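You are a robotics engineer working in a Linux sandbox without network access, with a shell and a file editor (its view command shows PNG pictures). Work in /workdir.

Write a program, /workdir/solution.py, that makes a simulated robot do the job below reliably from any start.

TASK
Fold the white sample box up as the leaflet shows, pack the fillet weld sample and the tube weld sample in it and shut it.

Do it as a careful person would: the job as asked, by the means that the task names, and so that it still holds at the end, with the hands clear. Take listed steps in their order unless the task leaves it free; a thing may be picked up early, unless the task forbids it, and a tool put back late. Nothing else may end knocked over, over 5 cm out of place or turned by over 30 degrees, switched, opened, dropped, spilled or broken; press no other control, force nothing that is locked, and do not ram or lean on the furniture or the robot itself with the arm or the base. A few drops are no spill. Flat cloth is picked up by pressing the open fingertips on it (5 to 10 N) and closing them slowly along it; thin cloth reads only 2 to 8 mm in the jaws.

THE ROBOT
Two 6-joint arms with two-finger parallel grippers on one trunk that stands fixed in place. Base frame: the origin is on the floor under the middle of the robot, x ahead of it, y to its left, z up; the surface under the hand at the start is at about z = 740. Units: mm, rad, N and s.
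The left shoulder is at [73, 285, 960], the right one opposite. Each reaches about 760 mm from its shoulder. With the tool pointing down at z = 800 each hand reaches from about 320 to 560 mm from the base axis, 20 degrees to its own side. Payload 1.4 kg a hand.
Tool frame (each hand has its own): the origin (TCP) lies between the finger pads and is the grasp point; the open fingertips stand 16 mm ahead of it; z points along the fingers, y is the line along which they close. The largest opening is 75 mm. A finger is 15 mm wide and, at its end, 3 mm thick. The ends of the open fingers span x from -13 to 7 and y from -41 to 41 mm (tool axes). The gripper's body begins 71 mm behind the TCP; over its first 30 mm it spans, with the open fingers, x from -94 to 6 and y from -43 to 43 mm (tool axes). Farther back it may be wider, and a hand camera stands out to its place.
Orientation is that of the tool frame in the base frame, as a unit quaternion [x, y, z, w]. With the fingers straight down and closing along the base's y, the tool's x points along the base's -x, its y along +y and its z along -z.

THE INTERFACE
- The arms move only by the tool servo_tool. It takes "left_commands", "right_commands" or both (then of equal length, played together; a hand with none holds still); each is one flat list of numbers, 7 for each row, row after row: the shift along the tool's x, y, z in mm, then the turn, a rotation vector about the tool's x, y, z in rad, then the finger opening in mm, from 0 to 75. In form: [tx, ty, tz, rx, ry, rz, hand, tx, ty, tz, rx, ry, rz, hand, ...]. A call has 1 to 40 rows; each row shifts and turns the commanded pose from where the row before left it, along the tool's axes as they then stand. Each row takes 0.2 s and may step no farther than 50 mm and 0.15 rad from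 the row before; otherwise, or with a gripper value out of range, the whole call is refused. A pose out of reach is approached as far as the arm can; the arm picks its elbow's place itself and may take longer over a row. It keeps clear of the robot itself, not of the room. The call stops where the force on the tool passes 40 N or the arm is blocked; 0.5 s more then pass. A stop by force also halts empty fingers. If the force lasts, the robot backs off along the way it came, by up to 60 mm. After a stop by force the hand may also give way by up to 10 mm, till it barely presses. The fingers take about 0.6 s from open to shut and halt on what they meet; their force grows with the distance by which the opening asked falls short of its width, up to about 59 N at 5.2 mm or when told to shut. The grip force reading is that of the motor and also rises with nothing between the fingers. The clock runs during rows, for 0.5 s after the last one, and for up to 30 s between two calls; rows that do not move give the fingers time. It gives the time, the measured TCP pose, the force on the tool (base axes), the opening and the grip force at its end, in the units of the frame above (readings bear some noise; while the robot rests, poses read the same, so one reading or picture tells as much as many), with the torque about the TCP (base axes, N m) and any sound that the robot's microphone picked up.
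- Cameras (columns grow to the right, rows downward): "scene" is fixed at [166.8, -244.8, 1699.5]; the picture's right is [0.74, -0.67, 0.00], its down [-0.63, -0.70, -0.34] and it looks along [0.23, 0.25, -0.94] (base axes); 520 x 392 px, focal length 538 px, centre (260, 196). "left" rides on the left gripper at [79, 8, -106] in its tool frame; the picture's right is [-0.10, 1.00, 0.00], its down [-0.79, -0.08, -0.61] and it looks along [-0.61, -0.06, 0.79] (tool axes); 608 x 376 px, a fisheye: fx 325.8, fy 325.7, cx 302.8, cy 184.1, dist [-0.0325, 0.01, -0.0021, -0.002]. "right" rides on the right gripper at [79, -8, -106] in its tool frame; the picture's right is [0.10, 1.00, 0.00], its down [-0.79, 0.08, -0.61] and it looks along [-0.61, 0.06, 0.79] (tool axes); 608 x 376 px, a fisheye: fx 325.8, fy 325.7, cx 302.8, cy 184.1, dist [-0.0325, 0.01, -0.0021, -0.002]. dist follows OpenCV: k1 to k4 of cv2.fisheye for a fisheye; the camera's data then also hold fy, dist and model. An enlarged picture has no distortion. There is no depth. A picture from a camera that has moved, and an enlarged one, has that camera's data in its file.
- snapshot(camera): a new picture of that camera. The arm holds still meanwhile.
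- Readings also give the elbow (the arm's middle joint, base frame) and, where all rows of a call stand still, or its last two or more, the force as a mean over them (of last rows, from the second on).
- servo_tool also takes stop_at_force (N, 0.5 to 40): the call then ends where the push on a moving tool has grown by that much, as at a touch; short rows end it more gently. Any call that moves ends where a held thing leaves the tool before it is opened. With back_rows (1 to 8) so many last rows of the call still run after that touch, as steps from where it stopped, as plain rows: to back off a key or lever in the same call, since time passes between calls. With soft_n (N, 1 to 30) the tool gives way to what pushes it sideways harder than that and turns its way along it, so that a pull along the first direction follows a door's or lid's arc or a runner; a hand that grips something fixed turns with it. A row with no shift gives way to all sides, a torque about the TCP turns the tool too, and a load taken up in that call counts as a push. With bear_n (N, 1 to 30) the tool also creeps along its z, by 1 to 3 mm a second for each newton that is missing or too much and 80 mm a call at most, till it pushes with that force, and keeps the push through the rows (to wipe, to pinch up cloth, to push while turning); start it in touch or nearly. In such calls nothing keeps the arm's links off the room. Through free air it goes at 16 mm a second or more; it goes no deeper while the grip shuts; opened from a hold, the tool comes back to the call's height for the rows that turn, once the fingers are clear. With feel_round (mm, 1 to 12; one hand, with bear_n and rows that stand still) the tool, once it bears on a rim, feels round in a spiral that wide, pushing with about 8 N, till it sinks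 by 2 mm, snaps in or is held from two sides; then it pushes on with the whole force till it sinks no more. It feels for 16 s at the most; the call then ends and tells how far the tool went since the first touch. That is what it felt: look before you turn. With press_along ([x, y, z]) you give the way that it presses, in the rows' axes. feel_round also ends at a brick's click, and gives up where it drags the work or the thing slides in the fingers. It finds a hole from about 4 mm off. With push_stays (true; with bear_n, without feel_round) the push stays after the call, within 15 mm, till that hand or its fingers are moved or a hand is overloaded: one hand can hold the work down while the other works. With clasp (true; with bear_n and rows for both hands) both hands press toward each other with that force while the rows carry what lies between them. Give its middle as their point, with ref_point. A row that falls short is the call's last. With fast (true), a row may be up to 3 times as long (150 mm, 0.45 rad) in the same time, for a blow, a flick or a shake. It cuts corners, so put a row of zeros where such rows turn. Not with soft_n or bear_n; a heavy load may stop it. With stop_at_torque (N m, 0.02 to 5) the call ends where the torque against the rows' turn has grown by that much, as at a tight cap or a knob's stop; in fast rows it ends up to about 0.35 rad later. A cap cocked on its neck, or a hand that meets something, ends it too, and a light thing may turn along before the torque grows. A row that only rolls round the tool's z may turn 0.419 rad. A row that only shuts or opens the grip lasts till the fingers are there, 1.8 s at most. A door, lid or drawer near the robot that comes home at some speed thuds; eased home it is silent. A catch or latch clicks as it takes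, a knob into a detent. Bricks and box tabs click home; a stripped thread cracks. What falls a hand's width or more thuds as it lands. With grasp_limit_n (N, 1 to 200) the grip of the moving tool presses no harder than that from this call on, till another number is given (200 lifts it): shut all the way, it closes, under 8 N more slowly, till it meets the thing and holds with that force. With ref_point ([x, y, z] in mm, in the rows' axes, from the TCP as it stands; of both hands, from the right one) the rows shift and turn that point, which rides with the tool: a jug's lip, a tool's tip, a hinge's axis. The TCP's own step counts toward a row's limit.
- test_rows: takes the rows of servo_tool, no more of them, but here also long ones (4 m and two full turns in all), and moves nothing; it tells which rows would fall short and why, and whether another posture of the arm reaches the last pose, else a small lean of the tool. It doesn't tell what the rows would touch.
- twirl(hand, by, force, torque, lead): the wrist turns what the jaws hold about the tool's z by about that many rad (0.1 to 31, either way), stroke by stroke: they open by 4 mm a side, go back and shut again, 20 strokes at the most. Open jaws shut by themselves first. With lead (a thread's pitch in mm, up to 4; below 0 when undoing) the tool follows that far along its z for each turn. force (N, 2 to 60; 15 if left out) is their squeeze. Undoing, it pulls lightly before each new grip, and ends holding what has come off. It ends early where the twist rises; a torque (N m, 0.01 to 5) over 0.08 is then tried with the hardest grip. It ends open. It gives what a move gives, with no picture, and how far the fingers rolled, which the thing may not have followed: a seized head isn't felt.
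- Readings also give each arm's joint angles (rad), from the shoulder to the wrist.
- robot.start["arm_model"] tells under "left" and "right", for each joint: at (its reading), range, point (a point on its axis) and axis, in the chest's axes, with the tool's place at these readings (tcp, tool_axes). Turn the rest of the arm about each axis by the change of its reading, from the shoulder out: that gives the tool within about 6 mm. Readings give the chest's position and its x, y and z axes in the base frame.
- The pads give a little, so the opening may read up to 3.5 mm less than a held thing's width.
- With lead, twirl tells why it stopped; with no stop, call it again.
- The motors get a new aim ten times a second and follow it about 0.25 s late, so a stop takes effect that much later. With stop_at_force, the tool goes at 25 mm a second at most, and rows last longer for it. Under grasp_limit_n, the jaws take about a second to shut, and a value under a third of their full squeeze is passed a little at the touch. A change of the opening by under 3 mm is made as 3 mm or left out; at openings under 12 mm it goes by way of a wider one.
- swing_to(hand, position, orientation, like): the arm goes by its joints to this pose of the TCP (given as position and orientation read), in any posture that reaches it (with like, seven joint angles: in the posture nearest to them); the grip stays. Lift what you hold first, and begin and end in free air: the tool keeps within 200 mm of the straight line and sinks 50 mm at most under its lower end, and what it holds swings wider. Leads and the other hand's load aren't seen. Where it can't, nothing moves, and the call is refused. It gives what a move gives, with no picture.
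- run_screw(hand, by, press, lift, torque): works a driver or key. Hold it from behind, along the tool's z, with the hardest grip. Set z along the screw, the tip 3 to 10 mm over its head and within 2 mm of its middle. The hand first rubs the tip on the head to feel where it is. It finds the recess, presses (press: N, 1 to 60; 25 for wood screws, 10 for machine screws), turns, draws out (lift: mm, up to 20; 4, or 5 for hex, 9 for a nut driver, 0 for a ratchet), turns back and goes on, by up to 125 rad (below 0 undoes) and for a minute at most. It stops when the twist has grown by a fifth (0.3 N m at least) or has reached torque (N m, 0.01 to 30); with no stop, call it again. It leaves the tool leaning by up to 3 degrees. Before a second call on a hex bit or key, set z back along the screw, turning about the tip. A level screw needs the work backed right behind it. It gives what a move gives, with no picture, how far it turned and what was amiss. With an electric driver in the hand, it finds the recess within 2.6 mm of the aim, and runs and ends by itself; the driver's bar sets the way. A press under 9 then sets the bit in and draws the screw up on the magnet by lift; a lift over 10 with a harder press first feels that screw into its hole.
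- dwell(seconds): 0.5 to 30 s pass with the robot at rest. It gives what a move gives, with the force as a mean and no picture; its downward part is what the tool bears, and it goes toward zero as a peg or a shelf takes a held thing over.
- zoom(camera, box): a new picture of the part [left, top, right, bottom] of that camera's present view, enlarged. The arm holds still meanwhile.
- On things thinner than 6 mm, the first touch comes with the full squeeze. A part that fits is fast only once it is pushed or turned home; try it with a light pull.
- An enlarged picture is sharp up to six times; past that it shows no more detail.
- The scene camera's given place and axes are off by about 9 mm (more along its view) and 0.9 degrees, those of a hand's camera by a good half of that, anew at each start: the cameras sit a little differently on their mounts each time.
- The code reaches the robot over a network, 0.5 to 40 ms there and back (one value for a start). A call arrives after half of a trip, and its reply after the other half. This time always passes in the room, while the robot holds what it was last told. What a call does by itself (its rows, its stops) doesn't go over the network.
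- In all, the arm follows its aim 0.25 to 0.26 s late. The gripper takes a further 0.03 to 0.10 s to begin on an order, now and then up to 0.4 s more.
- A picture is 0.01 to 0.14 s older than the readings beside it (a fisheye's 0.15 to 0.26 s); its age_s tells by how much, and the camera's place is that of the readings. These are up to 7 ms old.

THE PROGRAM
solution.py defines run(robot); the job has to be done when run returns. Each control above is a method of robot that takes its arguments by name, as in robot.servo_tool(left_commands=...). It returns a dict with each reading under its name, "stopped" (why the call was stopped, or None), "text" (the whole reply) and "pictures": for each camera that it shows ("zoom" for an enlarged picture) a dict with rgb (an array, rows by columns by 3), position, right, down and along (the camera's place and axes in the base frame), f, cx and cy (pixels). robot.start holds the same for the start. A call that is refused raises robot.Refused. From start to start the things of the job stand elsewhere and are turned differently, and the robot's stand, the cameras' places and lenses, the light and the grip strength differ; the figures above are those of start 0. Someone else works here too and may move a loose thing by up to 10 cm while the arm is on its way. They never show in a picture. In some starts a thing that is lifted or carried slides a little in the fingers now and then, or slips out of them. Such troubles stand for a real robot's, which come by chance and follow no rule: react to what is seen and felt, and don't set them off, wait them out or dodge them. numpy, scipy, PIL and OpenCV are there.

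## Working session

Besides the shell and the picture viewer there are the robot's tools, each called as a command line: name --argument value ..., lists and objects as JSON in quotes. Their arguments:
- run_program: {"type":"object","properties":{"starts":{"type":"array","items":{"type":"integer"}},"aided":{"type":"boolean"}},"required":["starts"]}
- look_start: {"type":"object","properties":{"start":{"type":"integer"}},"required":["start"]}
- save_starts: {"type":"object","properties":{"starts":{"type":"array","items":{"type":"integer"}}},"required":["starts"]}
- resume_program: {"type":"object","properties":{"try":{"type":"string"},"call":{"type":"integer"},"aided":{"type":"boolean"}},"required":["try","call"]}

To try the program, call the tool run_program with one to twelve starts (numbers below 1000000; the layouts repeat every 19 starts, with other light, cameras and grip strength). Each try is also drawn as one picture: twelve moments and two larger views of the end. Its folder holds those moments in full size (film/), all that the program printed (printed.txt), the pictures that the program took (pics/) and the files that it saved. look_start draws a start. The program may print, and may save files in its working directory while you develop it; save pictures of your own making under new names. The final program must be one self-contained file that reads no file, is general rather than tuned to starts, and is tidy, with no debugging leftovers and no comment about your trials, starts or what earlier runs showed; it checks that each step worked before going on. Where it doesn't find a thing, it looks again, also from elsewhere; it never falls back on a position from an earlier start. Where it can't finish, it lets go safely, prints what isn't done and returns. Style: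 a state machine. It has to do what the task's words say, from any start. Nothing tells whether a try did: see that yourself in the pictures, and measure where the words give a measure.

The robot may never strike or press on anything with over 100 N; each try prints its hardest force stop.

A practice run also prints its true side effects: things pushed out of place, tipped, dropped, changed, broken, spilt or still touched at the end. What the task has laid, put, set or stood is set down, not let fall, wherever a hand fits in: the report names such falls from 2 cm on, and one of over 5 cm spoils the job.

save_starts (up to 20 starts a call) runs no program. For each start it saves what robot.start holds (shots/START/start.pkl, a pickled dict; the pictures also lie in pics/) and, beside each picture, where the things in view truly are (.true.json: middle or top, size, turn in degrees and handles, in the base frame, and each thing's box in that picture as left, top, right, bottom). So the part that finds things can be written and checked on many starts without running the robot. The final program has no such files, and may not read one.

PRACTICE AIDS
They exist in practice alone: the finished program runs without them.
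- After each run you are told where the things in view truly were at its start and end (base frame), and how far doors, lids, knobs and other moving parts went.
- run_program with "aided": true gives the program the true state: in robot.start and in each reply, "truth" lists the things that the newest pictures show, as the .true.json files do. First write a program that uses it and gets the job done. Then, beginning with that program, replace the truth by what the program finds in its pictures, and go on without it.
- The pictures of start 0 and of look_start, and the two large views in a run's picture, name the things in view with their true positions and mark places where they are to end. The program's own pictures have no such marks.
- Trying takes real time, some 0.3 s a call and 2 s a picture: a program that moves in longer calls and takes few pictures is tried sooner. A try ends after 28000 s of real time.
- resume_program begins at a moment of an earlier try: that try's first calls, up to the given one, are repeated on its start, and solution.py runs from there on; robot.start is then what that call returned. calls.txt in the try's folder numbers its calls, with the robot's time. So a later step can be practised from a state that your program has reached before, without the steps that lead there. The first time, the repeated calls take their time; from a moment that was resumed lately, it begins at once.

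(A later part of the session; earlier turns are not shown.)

```bash
cd /workdir && cat src/f_plan.py src/b_rig.py; cat exp19.py; cat off.py t41.py
```

```text
# Balls (x, y, z, radius) round one finger and round the gripper in the tool frame, and round the wrist at its knuckle.
FINGER_BALLS = np.array([(7, -9, 4, 5), (-4, 9, -3, 10), (0, 20, -58, 8), (-36, 16, -46, 9), (-58, 28, -78, 7)], float)
GRIPPER_BALLS = np.array([(x, s * y, z, r) for x, y, z, r in ((-15, 43, -94, 11), (-51, 33, -101, 8), (-98, 30, -74, 11))
                          for s in (1, -1)] + [(-44, 0, -152, 30), (-54, 11, -159, 35), (88, 3, -129, 13), (40, 0, -116, 11)], float)
WRIST_BALLS = np.array([(73, 0, 0, 36), (53, 0, -43, 30), (8, 0, -64, 50)], float)
FOREARM_STOPS, UPPER_ARM_STOPS = np.array([0.2, 0.4, 0.6, 0.8, 1.0]), np.array([0.18, 0.36, 0.54])
RADII = np.concatenate([FINGER_BALLS[:, 3], FINGER_BALLS[:, 3], GRIPPER_BALLS[:, 3], WRIST_BALLS[:, 3], [33, 33, 33, 35, 42, 38, 38, 38]])
PAST_FINGERS, WRIST_TO_ELBOW, TO_ELBOW = slice(2 * len(FINGER_BALLS), None), slice(-13, -3), slice(-3)
LENS = np.array([82.0, 0.0, -116.0])
AMPLE, TRUNK_MARGIN = 25.0, 12.0


def arm_balls(hand, q, opening):
    T, points, axes = arm_at(hand, q)
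    shift = np.asarray(opening)[..., None, None] * [0, 0.5, 0] + np.zeros(q.shape[:-1] + (1, 3))
    local = np.concatenate([(FINGER_BALLS[:, :3] + shift) * [1, s, 1] for s in (1, -1)]
                           + [GRIPPER_BALLS[:, :3] * [1, SIDE[hand], 1] + 0 * shift], -2)
    shoulder, elbow, wrist, knuckle = (points[..., k, None, :] for k in (1, 2, 3, 4))
    ahead = -SIDE[hand] * axes[..., 4, None, :]
    return np.concatenate([local @ np.swapaxes(T[..., :3, :3], -1, -2) + T[..., None, :3, 3],
                           knuckle - WRIST_BALLS[:, :1] * ahead + WRIST_BALLS[:, 2:3] * (knuckle - wrist) / WRIST,
                           wrist + FOREARM_STOPS[:, None] * (elbow - wrist), elbow + UPPER_ARM_STOPS[:, None] * (shoulder - elbow)], -2)


def outside(excess):
    """The distance from a box, given how far a point lies beyond each pair of its faces."""
    return np.linalg.norm(np.maximum(excess, 0), axis=-1) + np.minimum(excess.max(-1), 0)


def trunk_gap(balls):
    platform = outside(np.maximum(PLATFORM[0] - balls, balls - PLATFORM[1]))
    post = outside(np.stack([np.hypot(balls[..., 0] - ROOT[0], np.abs(balls[..., 1]) - ROOT[1]) - 57,
                             np.maximum(balls[..., 2] - 1023, 880 - balls[..., 2])], -1))
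    return (np.minimum(platform, post) - RADII)[..., TO_ELBOW].min(-1)


def arms_gap(one, other):
    """The least gap between one arm along its whole way and each pose of the other."""
    a = one.reshape(-1, 3)
    square = dot(a, a) + dot(other, other)[..., None] - 2 * other @ a.T
    gaps = np.sqrt(np.maximum(square, 0)) - np.tile(RADII, len(a) // len(RADII))
    return (gaps.min(-1) - RADII).min(-1) + 6


def gripper_gap(points, opening):
    """How far points in the tool frame are from the fingers, the gripper's body and its camera."""
    x, y, z = np.moveaxis(points, -1, 0)
    across = np.abs(y) - opening / 2
    back, thick = np.interp(z, (-62, -8, 16), (-75, -24, -13)), np.interp(z, (-62, -8, 16), (33, 9, 3.5))
    finger = np.maximum.reduce([x - 7, 0.8 * (back - x), -across, 0.93 * (across - thick), z - 16, -62 - z])
    body = np.maximum.reduce([x - 7, -94 - x, np.abs(y) - np.maximum(45, opening / 2 + 36), z + 62, -200 - z])
    return np.minimum.reduce([finger, body, np.linalg.norm(points - LENS, axis=-1) - 24])


def panel_points(outline, spacing=9.0):
    low, high = outline.min(0), outline.max(0)
    grid = np.stack(np.meshgrid(*(np.linspace(a, b, 2 + int((b - a) / spacing)) for a, b in zip(low, high))), -1).reshape(-1, 2)
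    flat = np.vstack([grid[depth_inside(half_planes(outline), grid) > -0.1], outline])
    return np.column_stack([flat, np.zeros(len(flat))])


PANEL_POINTS = dict(zip(NAMES, map(panel_points, OUTLINES)))


def card_points(angles, but=()):
    """Points on the panels that stand up from the table, in the box frame."""
    points = np.vstack([apply(T, PANEL_POINTS[name]) for name, T in panel_poses(angles).items() if name not in but])
    return points[points[:, 2] > 6]


def arm_room(world, hand, T):
    """A quick measure of the room that an arm has at poses, by its reach, its joints' ends and the trunk."""
    q, stretch = world.joints(hand, T)
    room = np.minimum.reduce([4 * stretch, np.degrees(q[:, 2] - FOREARM_BEND) - 5, spare_turn(q)])
    near = (room > 0) & (T[:, 0, 3] < 360)
    room[near] = np.minimum(room[near], trunk_gap(arm_balls(hand, q[near], 30.0)) - TRUNK_MARGIN)
    return room


class Poses:
    """Poses of one hand in the base frame, with how much room the arm has at each."""

    def __init__(self, world, hand, T, opening, push, point=TIP):
        self.hand, self.T, self.opening = hand, T, opening + np.zeros(len(T))
        self.q, stretch = world.joints(hand, T)
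        asked = loaded(hand, self.q, push + np.zeros((len(T), 3)), point)
        self.read, self.asked = arm_balls(hand, self.q, self.opening), arm_balls(hand, asked, self.opening)
        self.true = arm_balls(hand, joints_for(hand, T)[0], self.opening)
        bend = np.minimum(self.q[:, 2], asked[:, 2]) - FOREARM_BEND
        offset = np.linalg.norm(self.asked[:, 0] - self.read[:, 0], axis=1)
        self.room = np.minimum.reduce([4 * stretch, np.degrees(bend) - 5, spare_turn(self.q), spare_turn(asked) + 4,
                                       (MOST_OFFSET + 35 - offset) / 2, np.where(T[:, 2, :3] @ TIP + T[:, 2, 3] > TABLE - 3, np.inf, 0),
                                       np.minimum(trunk_gap(self.read), trunk_gap(self.asked)) - TRUNK_MARGIN,
                                       (self.true[:, :, 2] - RADII - TABLE)[:, PAST_FINGERS].min(1)])

    def pick(self, index):
        part = copy.copy(self)
        for name, value in vars(self).items():
            setattr(part, name, value if name == 'hand' else value[index])
        return part

    def gap_to(self, points, ease=0.0):
        """The room left to these points of the base frame; ease is added for light things that are meant to be near."""
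        if not len(points):
            return np.full(len(self.T), AMPLE)
        local = (points - self.T[:, None, :3, 3]) @ self.T[:, :3, :3]
        arm, radii = self.true[:, WRIST_TO_ELBOW], RADII[WRIST_TO_ELBOW]
        square = dot(points, points) + dot(arm, arm)[..., None] - 2 * arm @ points.T
        gap = np.minimum(gripper_gap(local, self.opening[:, None]).min(1), (np.sqrt(np.abs(square.min(-1))) - radii).min(1))
        return gap + ease

    def gap_from(self, other):
        """The room between each of these poses and all of the other hand's."""
        return np.minimum(arms_gap(other.asked, self.asked) - 10, arms_gap(other.true, self.true) - 14)


def tightness(room):
    """What little room costs; none at all rules a pose out."""
    return np.where(room > 0, np.maximum(AMPLE - room, 0) ** 2 / AMPLE, np.inf)


HANDS = ('left', 'right')
# How far each joint comes to rest behind its command, going down and going up.
LAG_LOW = np.radians([-0.22, -0.75, -0.75, -0.15, -0.25, -0.45])
LAG_HIGH = np.radians([0.22, 0.75, 0.30, 0.45, 0.25, 0.45])
LAG_GAIN = 4.0
STIFFNESS = np.array([80.0, 80.0, 80.0, 10.0, 10.0, 10.0]) * 1000  # N mm / rad
MOST_OFFSET = 108.0  # A command much farther than this from the hand counts as blocked.
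TIP = np.array([-1.5, 0.0, 16.5])
NO_PUSH = np.zeros(3)


class Trouble(Exception):
    """A step cannot be done as planned."""


class NoRoom(Trouble):
    """The arms cannot get at a step as things lie."""


class Way:
    """A stop on a hand's way: tool pose, finger opening, the force to put on the world, mm a row to get there,
    and the point of the tool that pushes."""

    def __init__(self, T, opening=None, push=NO_PUSH, pace=30.0, point=TIP):
        self.T, self.opening, self.push, self.pace, self.point = T, opening, np.asarray(push, float), pace, point


def turned_about(point, vec):
    R = rot(vec)
    return pose(R, point - R @ point)


def tip_jacobian(hand, q, point=TIP):
    T, points, axes = arm_at(hand, q)
    tip = dot(T[..., :3, :3], point[..., None, :]) + T[..., :3, 3]
    return cross(axes, tip[..., None, :] - points)


def loaded(hand, q, push, point=TIP):
    """The joint command that makes a point of the tool push with a force while the joints stand at q."""
    return q + dot(tip_jacobian(hand, q, point), push[..., None, :]) / STIFFNESS


def spare_turn(q):
    """How far the joints are from their ends, in half degrees, which weigh like mm of clearance."""
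    return 2 * np.degrees(np.minimum(q - JOINT_LOW, JOINT_HIGH - q)).min(-1)


def spare_reach(hand, T):
    q, stretch = joints_for(hand, T)
    return np.minimum(2 * stretch, spare_turn(q))


class Rig:
    """The two arms, driven by absolute poses in terms of their readings, with the joints' friction led."""

    def __init__(self, robot):
        self.robot = robot
        self.at, self.force, self.torque, self.width, self.squeeze, self.joints = {}, {}, {}, {}, {}, {}
        self.read(robot.start)
        self.goal = {h: self.at[h].copy() for h in HANDS}
        self.cmd = {h: self.at[h].copy() for h in HANDS}
        self.lead = {h: np.zeros(6) for h in HANDS}
        self.trim = {h: np.zeros(6) for h in HANDS}
        self.push = {h: NO_PUSH for h in HANDS}
        self.opening = {h: float(self.width[h]) for h in HANDS}
        self.clicks = 0

    def read(self, reply):
        self.reply = reply
        for h in HANDS:
            if h + '_position' in reply:
                self.at[h] = pose(Rotation.from_quat(reply[h + '_orientation']).as_matrix(), reply[h + '_position'])
                self.force[h] = np.array(reply[h + '_force'], float)
                self.torque[h] = np.array(reply[h + '_torque'], float)
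                self.width[h] = reply[h + '_width']
                self.squeeze[h] = reply[h + '_gripper_force']
                self.joints[h] = np.delete(reply[h + '_joint angles'], 2)

    def row(self, hand, way):
        q = joints_for(hand, way.T)[0]
        change = wrap(q - joints_for(hand, self.goal[hand])[0])
        self.lead[hand] = np.clip(self.lead[hand] + LAG_GAIN * change, LAG_LOW, LAG_HIGH)
        self.trim[hand] = self.trim[hand] * math.exp(-np.abs(change).max() / 0.5)
        bent = loaded(hand, q, way.push, way.point) - q
        bent *= MOST_OFFSET / max(MOST_OFFSET, np.linalg.norm(arm_at(hand, q + bent)[0][:3, 3] - way.T[:3, 3]))
        step = inv(self.cmd[hand]) @ arm_at(hand, q + bent + self.lead[hand] + self.trim[hand])[0]
        shift, turn = step[:3, 3], rotvec(step[:3, :3])
        shift = shift * min(1.0, 49.5 / max(np.linalg.norm(shift), 1e-9))
        turn = turn * min(1.0, 0.149 / max(np.linalg.norm(turn), 1e-9))
        self.cmd[hand] = self.cmd[hand] @ pose(rot(turn), shift)
        self.goal[hand], self.opening[hand], self.push[hand] = way.T.copy(), way.opening, way.push
        return [float(v) for v in (*shift, *turn, min(75.0, max(0.0, way.opening)))]

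    def play(self, tracks, rest=1, **options):
        """Plays rows given as {hand: [Way, ...]}; returns why it stopped, or None."""
        for h, track in tracks.items():
            if min(spare_reach(h, way.T) for way in track) < 2:
                raise Trouble(f'the {h} hand cannot reach')
        first, count, halts = 0, max(len(t) for t in tracks.values()) + rest, 0
        while first < count:
            span = range(first, min(first + 40, count))
            commands = {h + '_commands': [v for i in span for v in self.row(h, track[min(i, len(track) - 1)])]
                        for h, track in tracks.items()}
            self.read(self.robot.servo_tool(**commands, **options))
            self.clicks += sum(line.count('click') for line in self.reply['text'].splitlines() if 'heard' in line)
            stop, short = self.reply['stopped'], [h for h in tracks if f'{h} hand out of reach' in self.reply['text']]
            for h in HANDS if stop else short:
                self.lose_track(h)
            row = re.search(r'row (\d+).*left the tool', stop or '')
            if row and halts < 3:  # Card that springs off the fingers is no reason to stop.
                first, halts = first + max(int(row[1]) - 2, 0), halts + 1
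            elif stop or short:
                return stop or 'out of reach'
            else:
                first = span.stop
        return None

    def could_play(self, tracks):
        """Asks the robot whether these rows are clear of its own body and within its reach; nothing moves."""
        trial, commands = copy.copy(self), {}
        vars(trial).update({name: dict(value) for name, value in vars(self).items() if isinstance(value, dict)})
        for h, track in tracks.items():
            last, rows, stride = self.cmd[h], [], math.ceil(len(track) / 40)
            for left, way in zip(range(len(track) - 1, -1, -1), track):
                opening = trial.row(h, way)[-1]
                if left % stride == 0:
                    step, last = inv(last) @ trial.cmd[h], trial.cmd[h]
                    rows += [float(v) for v in (*step[:3, 3], *rotvec(step[:3, :3]), opening)]
            commands[h + '_commands'] = rows
        try:
            return 'would fall short' not in self.robot.test_rows(**commands)['text']
        except self.robot.Refused:
            return False

    def lose_track(self, hand):
        """The robot has put its own command in place of ours: start again from the readings."""
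        self.goal[hand], self.push[hand], self.trim[hand] = self.at[hand].copy(), NO_PUSH, np.zeros(6)
        self.cmd[hand] = arm_at(hand, joints_for(hand, self.at[hand])[0] + self.lead[hand])[0]

    def track(self, hand, ways):
        """Rows from the last goal through these stops."""
        rows = []
        last = Way(self.goal[hand], self.opening[hand], self.push[hand])
        for way in ways:
            opening = last.opening if way.opening is None else way.opening
            shift = np.linalg.norm(way.T[:3, 3] - last.T[:3, 3]) + abs(opening - last.opening) / 2
            angle = np.linalg.norm(rotvec(last.T[:3, :3].T @ way.T[:3, :3]))
            n = math.ceil(max(1, shift / way.pace, angle / 0.12, np.linalg.norm(way.push - last.push) / 2.5))
            rows += [Way(blend(last.T, way.T, s), last.opening + s * (opening - last.opening), last.push + s * (way.push - last.push),
                         point=way.point) for s in np.arange(1, n + 1) / n]
            last = rows[-1]
        return rows

    def move(self, hand, *ways, rest=1, **options):
        return self.play({hand: self.track(hand, ways)}, rest, **options)

    def felt(self, hand):
        """The force that the fingertips put on the world, from how far the joints are held off their command."""
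        q = joints_for(hand, self.at[hand])[0]
        off = wrap(joints_for(hand, self.cmd[hand])[0] - q) - self.lead[hand]
        doubt = (LAG_HIGH - LAG_LOW) / 2
        return np.linalg.lstsq(tip_jacobian(hand, q) / (STIFFNESS * doubt)[:, None], off / doubt, rcond=None)[0]

    def miss(self, hand):
        return self.goal[hand][:3, 3] - self.at[hand][:3, 3]

    def settle(self, hand, within=1.0, tries=3):
        """In free air, takes out what friction has left between the goal and the readings."""
        for _ in range(tries):
            goal, miss = self.goal[hand], np.linalg.norm(self.miss(hand))
            if miss > 6 or np.linalg.norm(rotvec(goal[:3, :3].T @ self.at[hand][:3, :3])) > 0.03:
                self.lose_track(hand)
                self.move(hand, Way(goal))
                continue
            if miss < within:
                break
            error = wrap(joints_for(hand, self.goal[hand])[0] - joints_for(hand, self.at[hand])[0])
            lead = np.clip(self.lead[hand] + LAG_GAIN * error, LAG_LOW, LAG_HIGH)
            self.trim[hand] = self.trim[hand] + 0.8 * error * (np.abs(lead - self.lead[hand]) < np.abs(error))
            self.lead[hand] = lead
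            self.move(hand, Way(self.goal[hand]))

    def snap(self, camera):
        self.reply = self.robot.snapshot(camera=camera)
        return self.reply['pictures'][camera]

    def zoom(self, camera, box):
        self.reply = self.robot.zoom(camera=camera, box=[int(v) for v in box])
        return self.reply['pictures']['zoom']


def run(robot):
    LOUD.add('shut_lid')
    task, c, w, rig = begin(robot)
    why = task.run()
    ckpt(task, 'end')
    c.retire()
    log('END t%d cpu%d' % (rig.robot.t, _time.process_time()), why, angles(rig.reply, True))
# offline: restore a checkpoint on a robot that follows its commands exactly
import glob, os, sys
os.makedirs('/workdir/tmp/off', exist_ok=True); os.chdir('/workdir/tmp/off')
for f in sorted(glob.glob('/workdir/src/[a-y]_*.py')) + ['/workdir/src/dev.py']: exec(compile(open(f).read(), f, 'exec'))
import time
def log(*a): print(*a)
class Fake:
    Refused = RuntimeError
    start = {}
    def reply(self):
        r = dict(text='', stopped=None); rig = self.rig
        for h in HANDS:
            T = rig.goal[h]
            r.update({h + '_position': T[:3, 3], h + '_orientation': Rotation.from_matrix(T[:3, :3]).as_quat(), h + '_force': [0] * 3, h + '_torque': [0] * 3,
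                      h + '_width': rig.opening[h], h + '_gripper_force': 0, h + '_joint angles': np.insert(joints_for(h, T)[0], 2, 0)})
        return r
    def test_rows(self, **k): return dict(text='')
    def servo_tool(self, **k): return self.reply()
def offline(ck):
    f = Fake(); task, c, w, rig = restore(f, ck); f.rig = rig
    World.look = lambda w, n: True
    return task, c, w, rig
def table_map(w, extra=(), out='/workdir/tmp/a.png', s=0.6):
    im = np.zeros((int(900 * s), int(1300 * s), 3), np.uint8)
    def px(P): P = np.asarray(P); return np.stack([(650 - P[..., 1]) * s, (900 - P[..., 0]) * s], -1).astype(int)
    for P in VOXELS[..., 0, :][w.table.top > 0]: cv2.circle(im, tuple(px(P).tolist()), 3, (60, 110, 150), -1)
    for P in w.table.obstacles: cv2.circle(im, tuple(px(P).tolist()), 2, (0, 0, int(80 + (P[2] - 740) / 2)), -1)
    for T, o in zip(panel_poses(w.angles).values(), OUTLINES): cv2.polylines(im, [px(apply(w.box @ T, np.pad(o, ((0, 0), (0, 1)))))], True, (255, 255, 255))
    for t in w.loose:
        for P in t.points(): cv2.circle(im, tuple(px(P).tolist()), 1, (255, 200, 0), -1)
    for h in HANDS:
        for P, r in zip(arm_balls(h, joints_for(h, w.tool(h))[0], w.rig.width[h]), RADII): cv2.circle(im, tuple(px(P).tolist()), int(r * s), (0, 200, 0), 1)
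    for P in extra: cv2.circle(im, tuple(px(P).tolist()), 2, (255, 0, 255), -1)
    if out: cv2.imwrite(out, im)
    return im
exec(open('/workdir/off.py').read())
def why(self, hand, goal, opening, n=8):
    start, other = self.world.tool(hand, self.rig.goal[hand]), self.standing(OTHER[hand]); card=self.card()
    print('start',start[:3,3],np.degrees(joints_for(hand,start)[0]),'\ngoal',goal[:3,3],np.degrees(joints_for(hand,goal)[0]), 'z',goal[:3,2])
    for via in itertools.islice(detours(hand, start, goal),n):
        stops, stretch = joints_for(hand, np.array([start] + via + [goal]))
        poses = Poses(self.world, hand, joint_path(hand, stops), max(opening, self.rig.opening[hand]), NO_PUSH)
        R=np.array([poses.room, poses.gap_to(card), poses.gap_to(self.world.clutter), poses.gap_from(other) + 6, poses.true[:, :, 2].min(1) - TABLE])
        print('  ',len(via),'stretch',stretch[1:].min().round(),R.min(1).round(),R.argmin(1),R.shape[1])
_t=Crew.travel
def t(self,hand,goal,opening):
    try: _t(self,hand,goal,opening)
    except Trouble: why(self,hand,goal,opening); raise
Crew.travel=t
for ck in ('079_start0/87','079_start3/545','079_start4/257'):
    task,c,w,rig=offline(ck); print(ck)
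    try:
        if '0/87' in ck: c.withdraw('right')
        else: task.step(*task.next_state())
    except Trouble as e: print(e)
```

```bash
cd /workdir && cat src/dev.py; cut -c1-260 runs/087_start10/log.txt | tail -22; cut -c1-260 runs/087_start9/log.txt | tail -32
```

```text
import pickle, time as _time
_f = open('log.txt', 'w')
np.set_printoptions(precision=1, suppress=True, linewidth=200)
X, Y = np.eye(3)[:2]
EARS = BACK_EARS + FRONT_EARS
def log(*a):
    print(*a, file=_f, flush=True)
def truth(reply):
    return {t['name'].replace('white sample box ', ''): t for t in reply.get('truth', [])}
TN={'side+':'right side','side-':'left side','back ear+':'right back ear','back ear-':'left back ear','front ear+':'right front ear','front ear-':'left front ear','front':'front wall','top':'wall top','inner':'inner wall','back':'back wall','lid':'lid','wing+':'right lid wing','wing-':'left lid wing','flap':'lid flap'}
SHORT={'side+':'S+','side-':'S-','back ear+':'be+','back ear-':'be-','front ear+':'fe+','front ear-':'fe-','front':'F','top':'T','inner':'I','back':'B','lid':'L','wing+':'w+','wing-':'w-','flap':'fl'}
def true_angles(reply):
    th = truth(reply)
    return {k: th[v]['now'] for k, v in TN.items() if v in th}
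_last = {}
def angles(reply, full=False):
    b = truth(reply).get('white sample box', {}); A = true_angles(reply)
    if b: A['box'] = (*b['centre'], b['yaw'], b['tilt'])
    out = ' '.join('%s=%s' % (SHORT.get(k, k), '%.0f' % v if k != 'box' else ','.join('%d' % u for u in v)) for k, v in A.items()
                   if (v != _last.get(k) if k == 'box' else abs(v - (0 if full else _last.get(k, 0))) > 0.9))
    for k, v in A.items():
        if k == 'box' or abs(v - _last.get(k, 0)) > 0.9: _last[k] = v
    return out
def state_of(w):
    d = {k: v for k, v in w.__dict__.items() if k not in ('rig', 'views', 'belief', 'table', 'loose', 'packed')}
    d.update(belief=dict(w.belief.__dict__), table=dict(w.table.__dict__), loose=[(KINDS.index(s.kind), s.T) for s in w.loose], packed=[(KINDS.index(s.kind), s.T) for s in w.packed])
    return copy.deepcopy(d)
def set_state(w, d):
    d = copy.deepcopy(d); w.belief.__dict__.update(d.pop('belief')); w.table.__dict__.update(d.pop('table', {}))
    for k in ('loose', 'packed'): d[k] = [Sample(KINDS[i], T) for i, T in d[k]]
    d.pop('fixed', 0); w.__dict__.update(d)
def errors(w, reply):
    b = truth(reply).get('white sample box')
    e = {k: w.angles[k] - v for k, v in true_angles(reply).items()}
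    return ('err %s' % (w.belief.x[:3] * [1, 1, 57.3] - [*b['centre'][:2], b['yaw']]).round().astype(int) if b else 'box %s' % (w.belief.x[:3] * [1, 1, 57.3]).round()) + ''.join(
        ' %s%+.0f' % (SHORT[k], v) for k, v in e.items() if abs(v) > 2.5 and w.doubt(k) < 2.5) + ''.join(' %s?' % SHORT[k] for k in w.unclear)
_look = World.look
def _l(w, name):
    rig = w.rig; before = state_of(w); before.pop('table'); snap = rig.snap; got = []
    rig.snap = lambda n: got.append(snap(n)) or got[0]
    t = _time.process_time()
    try: ok = _look(w, name)
    finally: del rig.snap
    pickle.dump(dict(cam=name, pic=got[0], at=dict(rig.at), width=dict(rig.width), truth=truth(rig.reply), state=before), open('d%03d_%s.pkl' % (rig.robot.n, name), 'wb'))
    log('  look', rig.robot.n, name[0], ('%.2f/%d' % (w.belief.share, w.belief.seen.sum()) if ok else 'FAIL'), errors(w, rig.reply), '%.0fs' % (_time.process_time() - t) * (_time.process_time() - t > 3))
    return ok
World.look = _l
_spot = World.spot
def _sp(w, name, survey=False):
    found = _spot(w, name, survey); th = {n: t for n, t in truth(w.rig.reply).items() if 'weld sample' in n}; out = ''
    for s in found:
        n = min(th, key=lambda n: np.linalg.norm(th[n]['centre'][:2] - s.T[:2, 3]), default=None)
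        out += ' %s/%s %s %.0f' % (s.kind.name[:3], n[:3], (s.T[:2, 3] - th[n]['centre'][:2]).round().astype(int), (math.degrees(math.atan2(s.T[1, 0], s.T[0, 0])) - th[n]['yaw'] + 90) % 180 - 90) if n else ' %s %s' % (s.kind.name[:3], s.T[:2, 3].round())
    if found: log('  look   spot', out, '| loose', len(w.loose))
    return found
World.spot = _sp
def zoom_at(w, P, half=45):
    c = w.rig.scene_data
    d = np.asarray(P) - c['position']; u = c['cx'] + c['f'] * (d @ c['right']) / (d @ c['along']); v = c['cy'] + c['f'] * (d @ c['down']) / (d @ c['along'])
    half = half * c['f'] / np.linalg.norm(d)
    u = np.clip(u, half, 520 - half); v = np.clip(v, half * .75, 392 - half * .75)
    return w.rig.zoom('scene', [u - half, v - half * .75, u + half, v + half * .75])
def shot(w, P=(0, 0, 30), half=170):
    zoom_at(w, apply(w.box, P), half)
def sync(w):
    for k, v in true_angles(w.rig.reply).items(): w.expect(k, v, 1.0)
class Rec:
    def __init__(self, robot, n=0):
        self.r, self.n, self.start, self.Refused, self.t = robot, n, robot.start, robot.Refused, 0
    def __getattr__(self, name):
        f = getattr(self.r, name)
        def call(**k):
            out = f(**k); self.n += 1; self.t = out.get('time_s', self.t)
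            odd = [l for l in out['text'].split('\n') if not l.startswith(('time_s', 'left_', 'right_', 'chest', 'left joints allow', 'right joints allow', 'truth', 'picture', 'stops so far')) and l.strip()]
            if name not in ('snapshot', 'zoom', 'test_rows') and (out.get('stopped') or odd): log('   !! call', self.n, name, out.get('stopped'), '::', ' | '.join(odd)[:300])
            return out
        return call
def key_of(state):
    return (state[0].__name__,) + tuple(getattr(t, 'name', None) or t.crease for t in state[1:])
def ckpt(task, name=None):
    c, w, rig = task.crew, task.world, task.rig
    d = dict(n=rig.robot.n, rig={k: v for k, v in rig.__dict__.items() if k not in ('robot', 'reply')}, hold=c.hold and vars(c.hold), crew=(c.worker, c.worked), made=c.made, w=state_of(w),
             views={n: (dict(vars(v.cam)), v.read) for n, v in w.views.items()}, task={k: v for k, v in vars(task).items() if k not in ('crew', 'world', 'rig', 'tries', 'put_off')}, tries={key_of(k): v for k, v in task.tries.items()})
    pickle.dump(d, open('ck_%s.pkl' % (name or rig.robot.n), 'wb'))
def restore(robot, path):
    """path: 'run_start/call', e.g. '070_start3/120'"""
    import glob
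    run, name = path.split('/')
    d = pickle.load(open(glob.glob('/workdir/runs/%s*/ck_%s.pkl' % (run, name))[0], 'rb'))
    rig = Rig.__new__(Rig); rig.__dict__.update(d['rig']); rig.robot = Rec(robot, d['n']); rig.reply = robot.start
    w = World(rig); set_state(w, d['w']); c = Crew(w); c.worker, c.worked = d['crew']; c.made.update(d.get('made', {})); task = Task(c); vars(task).update(d['task'])
    for n, (cam, read) in d['views'].items():
        k = Camera.__new__(Camera); vars(k).update(cam); w.views[n] = View(n, k, read)
    things = {getattr(t, 'name', None) or t.crease: t for t in EARS + SIDES + WINGS + [FRONT, TUCK]}
    for k, v in d['tries'].items():
        if hasattr(task, k[0]): task.tries[(getattr(task, k[0]),) + tuple(things[n] for n in k[1:])] = v
    if d['hold']: c.hold = Hold(None, None, -23.0 * UP, 0.0); c.hold.__dict__.update(d['hold'])
    return task, c, w, rig
def begin(robot):
    rig = Rig(Rec(robot)); rig.scene_data = {k: v for k, v in robot.start['pictures']['scene'].items() if k != 'rgb'}; w = World(rig); c = Crew(w)
    return Task(c), c, w, rig
def tip(w, h, tag='', finger=0):
    rig = w.rig; R = w.box[:3, :3]
    log(tag, h[0], 'tip', apply(inv(w.box) @ w.tool(h), TIP + [0, finger * rig.width[h] / 2, -.5]), 'w %.0f' % rig.width[h], 'miss', (rig.miss(h) @ R).round().astype(int), 'felt', (rig.felt(h) @ R).round().astype(int), '|', angles(rig.reply))
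def tell(c, s):
    T = s.ways[2].T; h = c.hold
    return '%s z%s x%s ' % (s.hand[0], (T[:3, 2] * 10).round().astype(int), (T[:3, 0] * 10).round().astype(int)) + ('hold %s z%s' % (apply(h.T, TIP)[:2].round().astype(int), (h.T[:3, 2] * 10).round().astype(int)) if h else '')
def guard(f):
    def run(robot):
        try: f(robot)
        except Exception:
            import traceback; log(traceback.format_exc()[-700:])
    return run
def wrap_method(cls, name, before=None, after=None):
    f = getattr(cls, name)
    def g(self, *a, **k):
        if before: before(self, *a)
        r = f(self, *a, **k)
        if after: after(self, r, *a)
        return r
    setattr(cls, name, g)
VERBOSE, LOUD = [False], set()
wrap_method(Crew, 'drag', lambda c, p: log(' DRAG', p * [1, 1, 57.3]), lambda c, r, p: log('  ->', angles(c.rig.reply)))
wrap_method(Crew, 'shunt', lambda c, p: log(' SHUNT', p * [1, 1, 57.3]), lambda c, r, p: log('  ->', angles(c.rig.reply)))
wrap_method(Crew, 'perform', None, lambda c, r, h, ways: VERBOSE[0] and tip(c.world, h, '   .'))
wrap_method(Crew, 'together', None, lambda c, r, ways: VERBOSE[0] and [tip(c.world, h, '   &') for h in ways])
_prepare = Crew.prepare
def _pr(self, job):
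    v, VERBOSE[0] = VERBOSE[0], False
    s = _prepare(self, job); log(' job', self.rig.robot.n, tell(self, s), 'margin %d' % job.margin * (job.margin > 0)); VERBOSE[0] = v
    return s
Crew.prepare = _pr
def _step(self, action, *things):
    name = action.__name__
    if name != 'inspect':
        ckpt(self); log('STATE', self.rig.robot.n, 't%d cpu%d' % (self.rig.robot.t, _time.process_time()), *key_of((action, *things)))
    VERBOSE[0] = name in LOUD or 'all' in LOUD
    try: action(*things)
    except Trouble as t:
        log(' TROUBLE', self.rig.robot.n, t); raise
    finally: VERBOSE[0] = False
    if name == 'inspect':
        w = self.world
        log('  =', angles(self.rig.reply) if 'truth' in self.rig.reply else '', '| est', ' '.join('%s=%.0f' % (SHORT[k], v) for k, v in w.angles.items() if abs(v - _est.get(k, 0)) > 2)); _est.update(w.angles)
_est = {}
Task.step = _step

def pad(c, h, way):
    return '%s' % (-c.lack(h, way)).round().astype(int)
_take_round = take_round
def take_round(crew, hand, rise, up, press, back):
    a = angles(crew.rig.reply); crew.guide(hand, rise); b = angles(crew.rig.reply); l = pad(crew, hand, rise[-1]) if rise else ''
    crew.perform(hand, up); n = crew.rig.robot.n; crew.press(hand, press)
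    log('   under:', a, '| rise', l, b, '| top', pad(crew, hand, up[-1]) if up else '', 'presses %d' % (crew.rig.robot.n - n) * bool(press), angles(crew.rig.reply)); crew.perform(hand, back)

def stepwise(c, cam='scene'):
    """play every stop on its own and log it"""
    perform = Crew.perform
    def one(self, h, ways, **k):
        if not VERBOSE[0]: return perform(self, h, ways, **k)
        for way in ways:
            VERBOSE[0] = False; perform(self, h, [way], **k); VERBOSE[0] = True
            log('   .', h[0], apply(inv(self.world.box) @ self.world.tool(h), TIP).round().astype(int), 'off', pad(self, h, way), 'push', way.push.round(), angles(self.rig.reply))
    Crew.perform = one
    prepare = Crew.prepare
    def pr(self, job):
        s = prepare(self, job); self.rig.snap(cam); log('   sees', angles(self.rig.reply, True)); return s
    Crew.prepare = pr
  look 26 r 0.91/140 err [ 6 -1  0] 
  look   spot  tub/tub [2 3] -0 fil/fil [5 2] -1 tub/fil [296 428] 88 | loose 4
  look 29 r 0.93/88 err [ 6 -1  0] 
  look 32 r 0.83/272 err [ 5 -1  0] 
  look 33 s 0.98/149 err [ 5 -1  0] 
STATE 35 t33 cpu5 fold_side side+
 DRAG [400.  175.   25.9]
  look 38 l 0.89/171 err [ 5 -1  0] 
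  look 44 l 0.88/171 err [5 2 0] 
  -> box=408,171,742,22,0
 TROUBLE 46 no free way for the right hand
STATE 46 t65 cpu21 fold_side side+
 TROUBLE 46 no free way for the right hand
STATE 46 t65 cpu30 fold_side side+
 TROUBLE 46 no free way for the right hand
STATE 46 t65 cpu37 fold_side side+
 TROUBLE 46 no free way for the right hand
STATE 46 t65 cpu45 fold_side side+
 TROUBLE 46 no free way for the right hand
STATE 46 t65 cpu52 fold_side side+
 TROUBLE 46 no free way for the right hand
END t65 cpu60 fold side failed (no free way for the right hand) 
  look 38 l 0.81/227 err [-9 -1  0] 
  look 44 l 0.81/252 err [-9  0  1] 
  -> box=335,158,742,-18,0
 DRAG [311.  198.1 -17.4]
  look 47 l 0.84/163 err [-9  0  0] 
  look 53 l 0.72/165 err [-11   4   1] 
  -> box=320,189,742,-20,0
  look 58 r 0.70/213 err [-9  1  1] 
  look 63 l 0.89/158 err [-9  0  0] 
 job 64 l z[ -2   0 -10] x[ -2 -10   0] hold [ -5 -60] z[  3   2 -10] 
   under: S+=11 box=320,190,741,-19,0 | rise [3 3 2] S+=52 box=319,191,741,-19,0 | top [-3  0  3] presses 4 S+=150 be+=-33 fe+=-41
  look 84 l 0.87/184 err [-10  -2   1] fe+? 
  look 87 l 0.95/170 err [-9 -2  1] 
  look   spot  fil/fil [-6  1] 1 tub/tub [-7 10] -0 | loose 3
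  = S+=88 be+=-17 fe+=-20 | est S+=88 be+=-16 fe+=-20
STATE 87 t123 cpu22 fold_side side-
 SHUNT [370.  128.8 -26.2]
  look 95 l 0.77/243 err [-9 -1  1] 
  look 100 l 0.83/243 err [-4 -2  0] 
  -> S+=86 box=371,133,742,-26,0
 TROUBLE 102 no free way for the right hand
STATE 102 t183 cpu53 fold_side side-
 TROUBLE 102 no free way for the right hand
STATE 102 t183 cpu55 fold_side side-
 TROUBLE 102 no free way for the right hand
STATE 102 t183 cpu58 fold_side side-
 TROUBLE 102 no free way for the right hand
STATE 102 t183 cpu60 fold_side side-
 TROUBLE 102 no free way for the right hand
STATE 102 t183 cpu62 fold_side side-
 TROUBLE 102 no free way for the right hand
END t183 cpu65 fold side failed (no free way for the right hand) S+=86 be+=-17
```

```bash
cd /workdir && sed -i "s#for ck in ('079_start0/87','079_start3/545','079_start4/257'):#for ck in sys.argv[1:]:#; s#if '0/87' in ck: c.withdraw('right')#if 0: pass#" t41.py && ls runs/087_start10/*.pkl runs/087_start9/*.pkl | xargs -n1 basename | tr '\n' ' '
```

```text
ck_0.pkl ck_35.pkl ck_46.pkl ck_end.pkl d005_scene.pkl d008_left.pkl d011_left.pkl d014_left.pkl d017_left.pkl d018_scene.pkl d023_right.pkl d026_right.pkl d029_right.pkl d032_right.pkl d033_scene.pkl d038_left.pkl d044_left.pkl ck_0.pkl ck_102.pkl ck_35.pkl ck_87.pkl ck_end.pkl d005_scene.pkl d008_left.pkl d011_left.pkl d014_left.pkl d017_left.pkl d018_scene.pkl d023_right.pkl d026_right.pkl d029_right.pkl d032_right.pkl d033_scene.pkl d038_left.pkl d044_left.pkl d047_left.pkl d053_left.pkl d058_right.pkl d063_left.pkl d084_left.pkl d087_left.pkl d095_left.pkl d100_left.pkl 
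```

```bash
cd /workdir && python3 t41.py 087_start10/46 087_start9/102 2>&1 | cut -c1-200
```

```text
087_start10/46
STATE 46 t0 cpu0 fold_side side+
start [ 289.9 -329.9  950. ] [ -6.2   1.2 110.2  68.6  90.   -6.2] 
goal [392.4 127.7 829.9] [43.5 79.6 13.8 79.9 73.3 52.2] z [-0.1  0.3 -1. ]
   0 stretch -9.0 [ 11.  25.  75. 165.  78.] [16  0 13 16 16] 17
   2 stretch -9.0 [ 11.  25.  84. 160.  78.] [17  0 13 16 17] 18
   2 stretch -9.0 [ 11.  25. 111. 151.  78.] [18  0 18 16 18] 19
   2 stretch -9.0 [  8.  25. 111. 148.  78.] [14  0 20 18 20] 21
   3 stretch -9.0 [ 11.  25.  84. 160.  78.] [18  0 14 17 18] 19
   3 stretch -9.0 [ 11.  25. 111. 151.  78.] [19  0 19 17 19] 20
   3 stretch -9.0 [  8.  25. 111. 148.  78.] [16  0 22 20 22] 23
   1 stretch -9.0 [ 11.  25.  78. 165.  78.] [16  0 12 16 16] 17
 TROUBLE 46 no free way for the right hand
no free way for the right hand
087_start9/102
STATE 102 t0 cpu8 fold_side side-
start [ 290.  -330.2  950.2] [ -6.3   1.3 110.1  68.6  90.   -6.2] 
goal [391.4  86.1 829.2] [  48.3   68.9   30.4   85.7   72.7 -106.4] z [-0.3  0.1 -1. ]
   0 stretch 5.0 [ -2.  18.  16. 128.  83.] [22 21 14 22 22] 23
   2 stretch 5.0 [ -2.  38.  46. 128.  83.] [25 25 15 25 25] 26
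   2 stretch 5.0 [ -9.  38.  72. 128.  83.] [23 27 27 27 27] 28
   2 stretch 5.0 [-28.  38.  72. 128.  83.] [24 30 30 30 30] 31
   3 stretch 5.0 [ -2.  38.  46. 128.  83.] [26 26 16 26 26] 27
   3 stretch 5.0 [ -9.  38.  72. 128.  83.] [24 28 28 28 28] 29
   3 stretch 5.0 [-28.  38.  72. 128.  83.] [26 32 32 32 32] 33
   1 stretch 5.0 [ -2.  24.  34. 128.  83.] [23 21 14 23 23] 24
 TROUBLE 102 no free way for the right hand
no free way for the right hand
```

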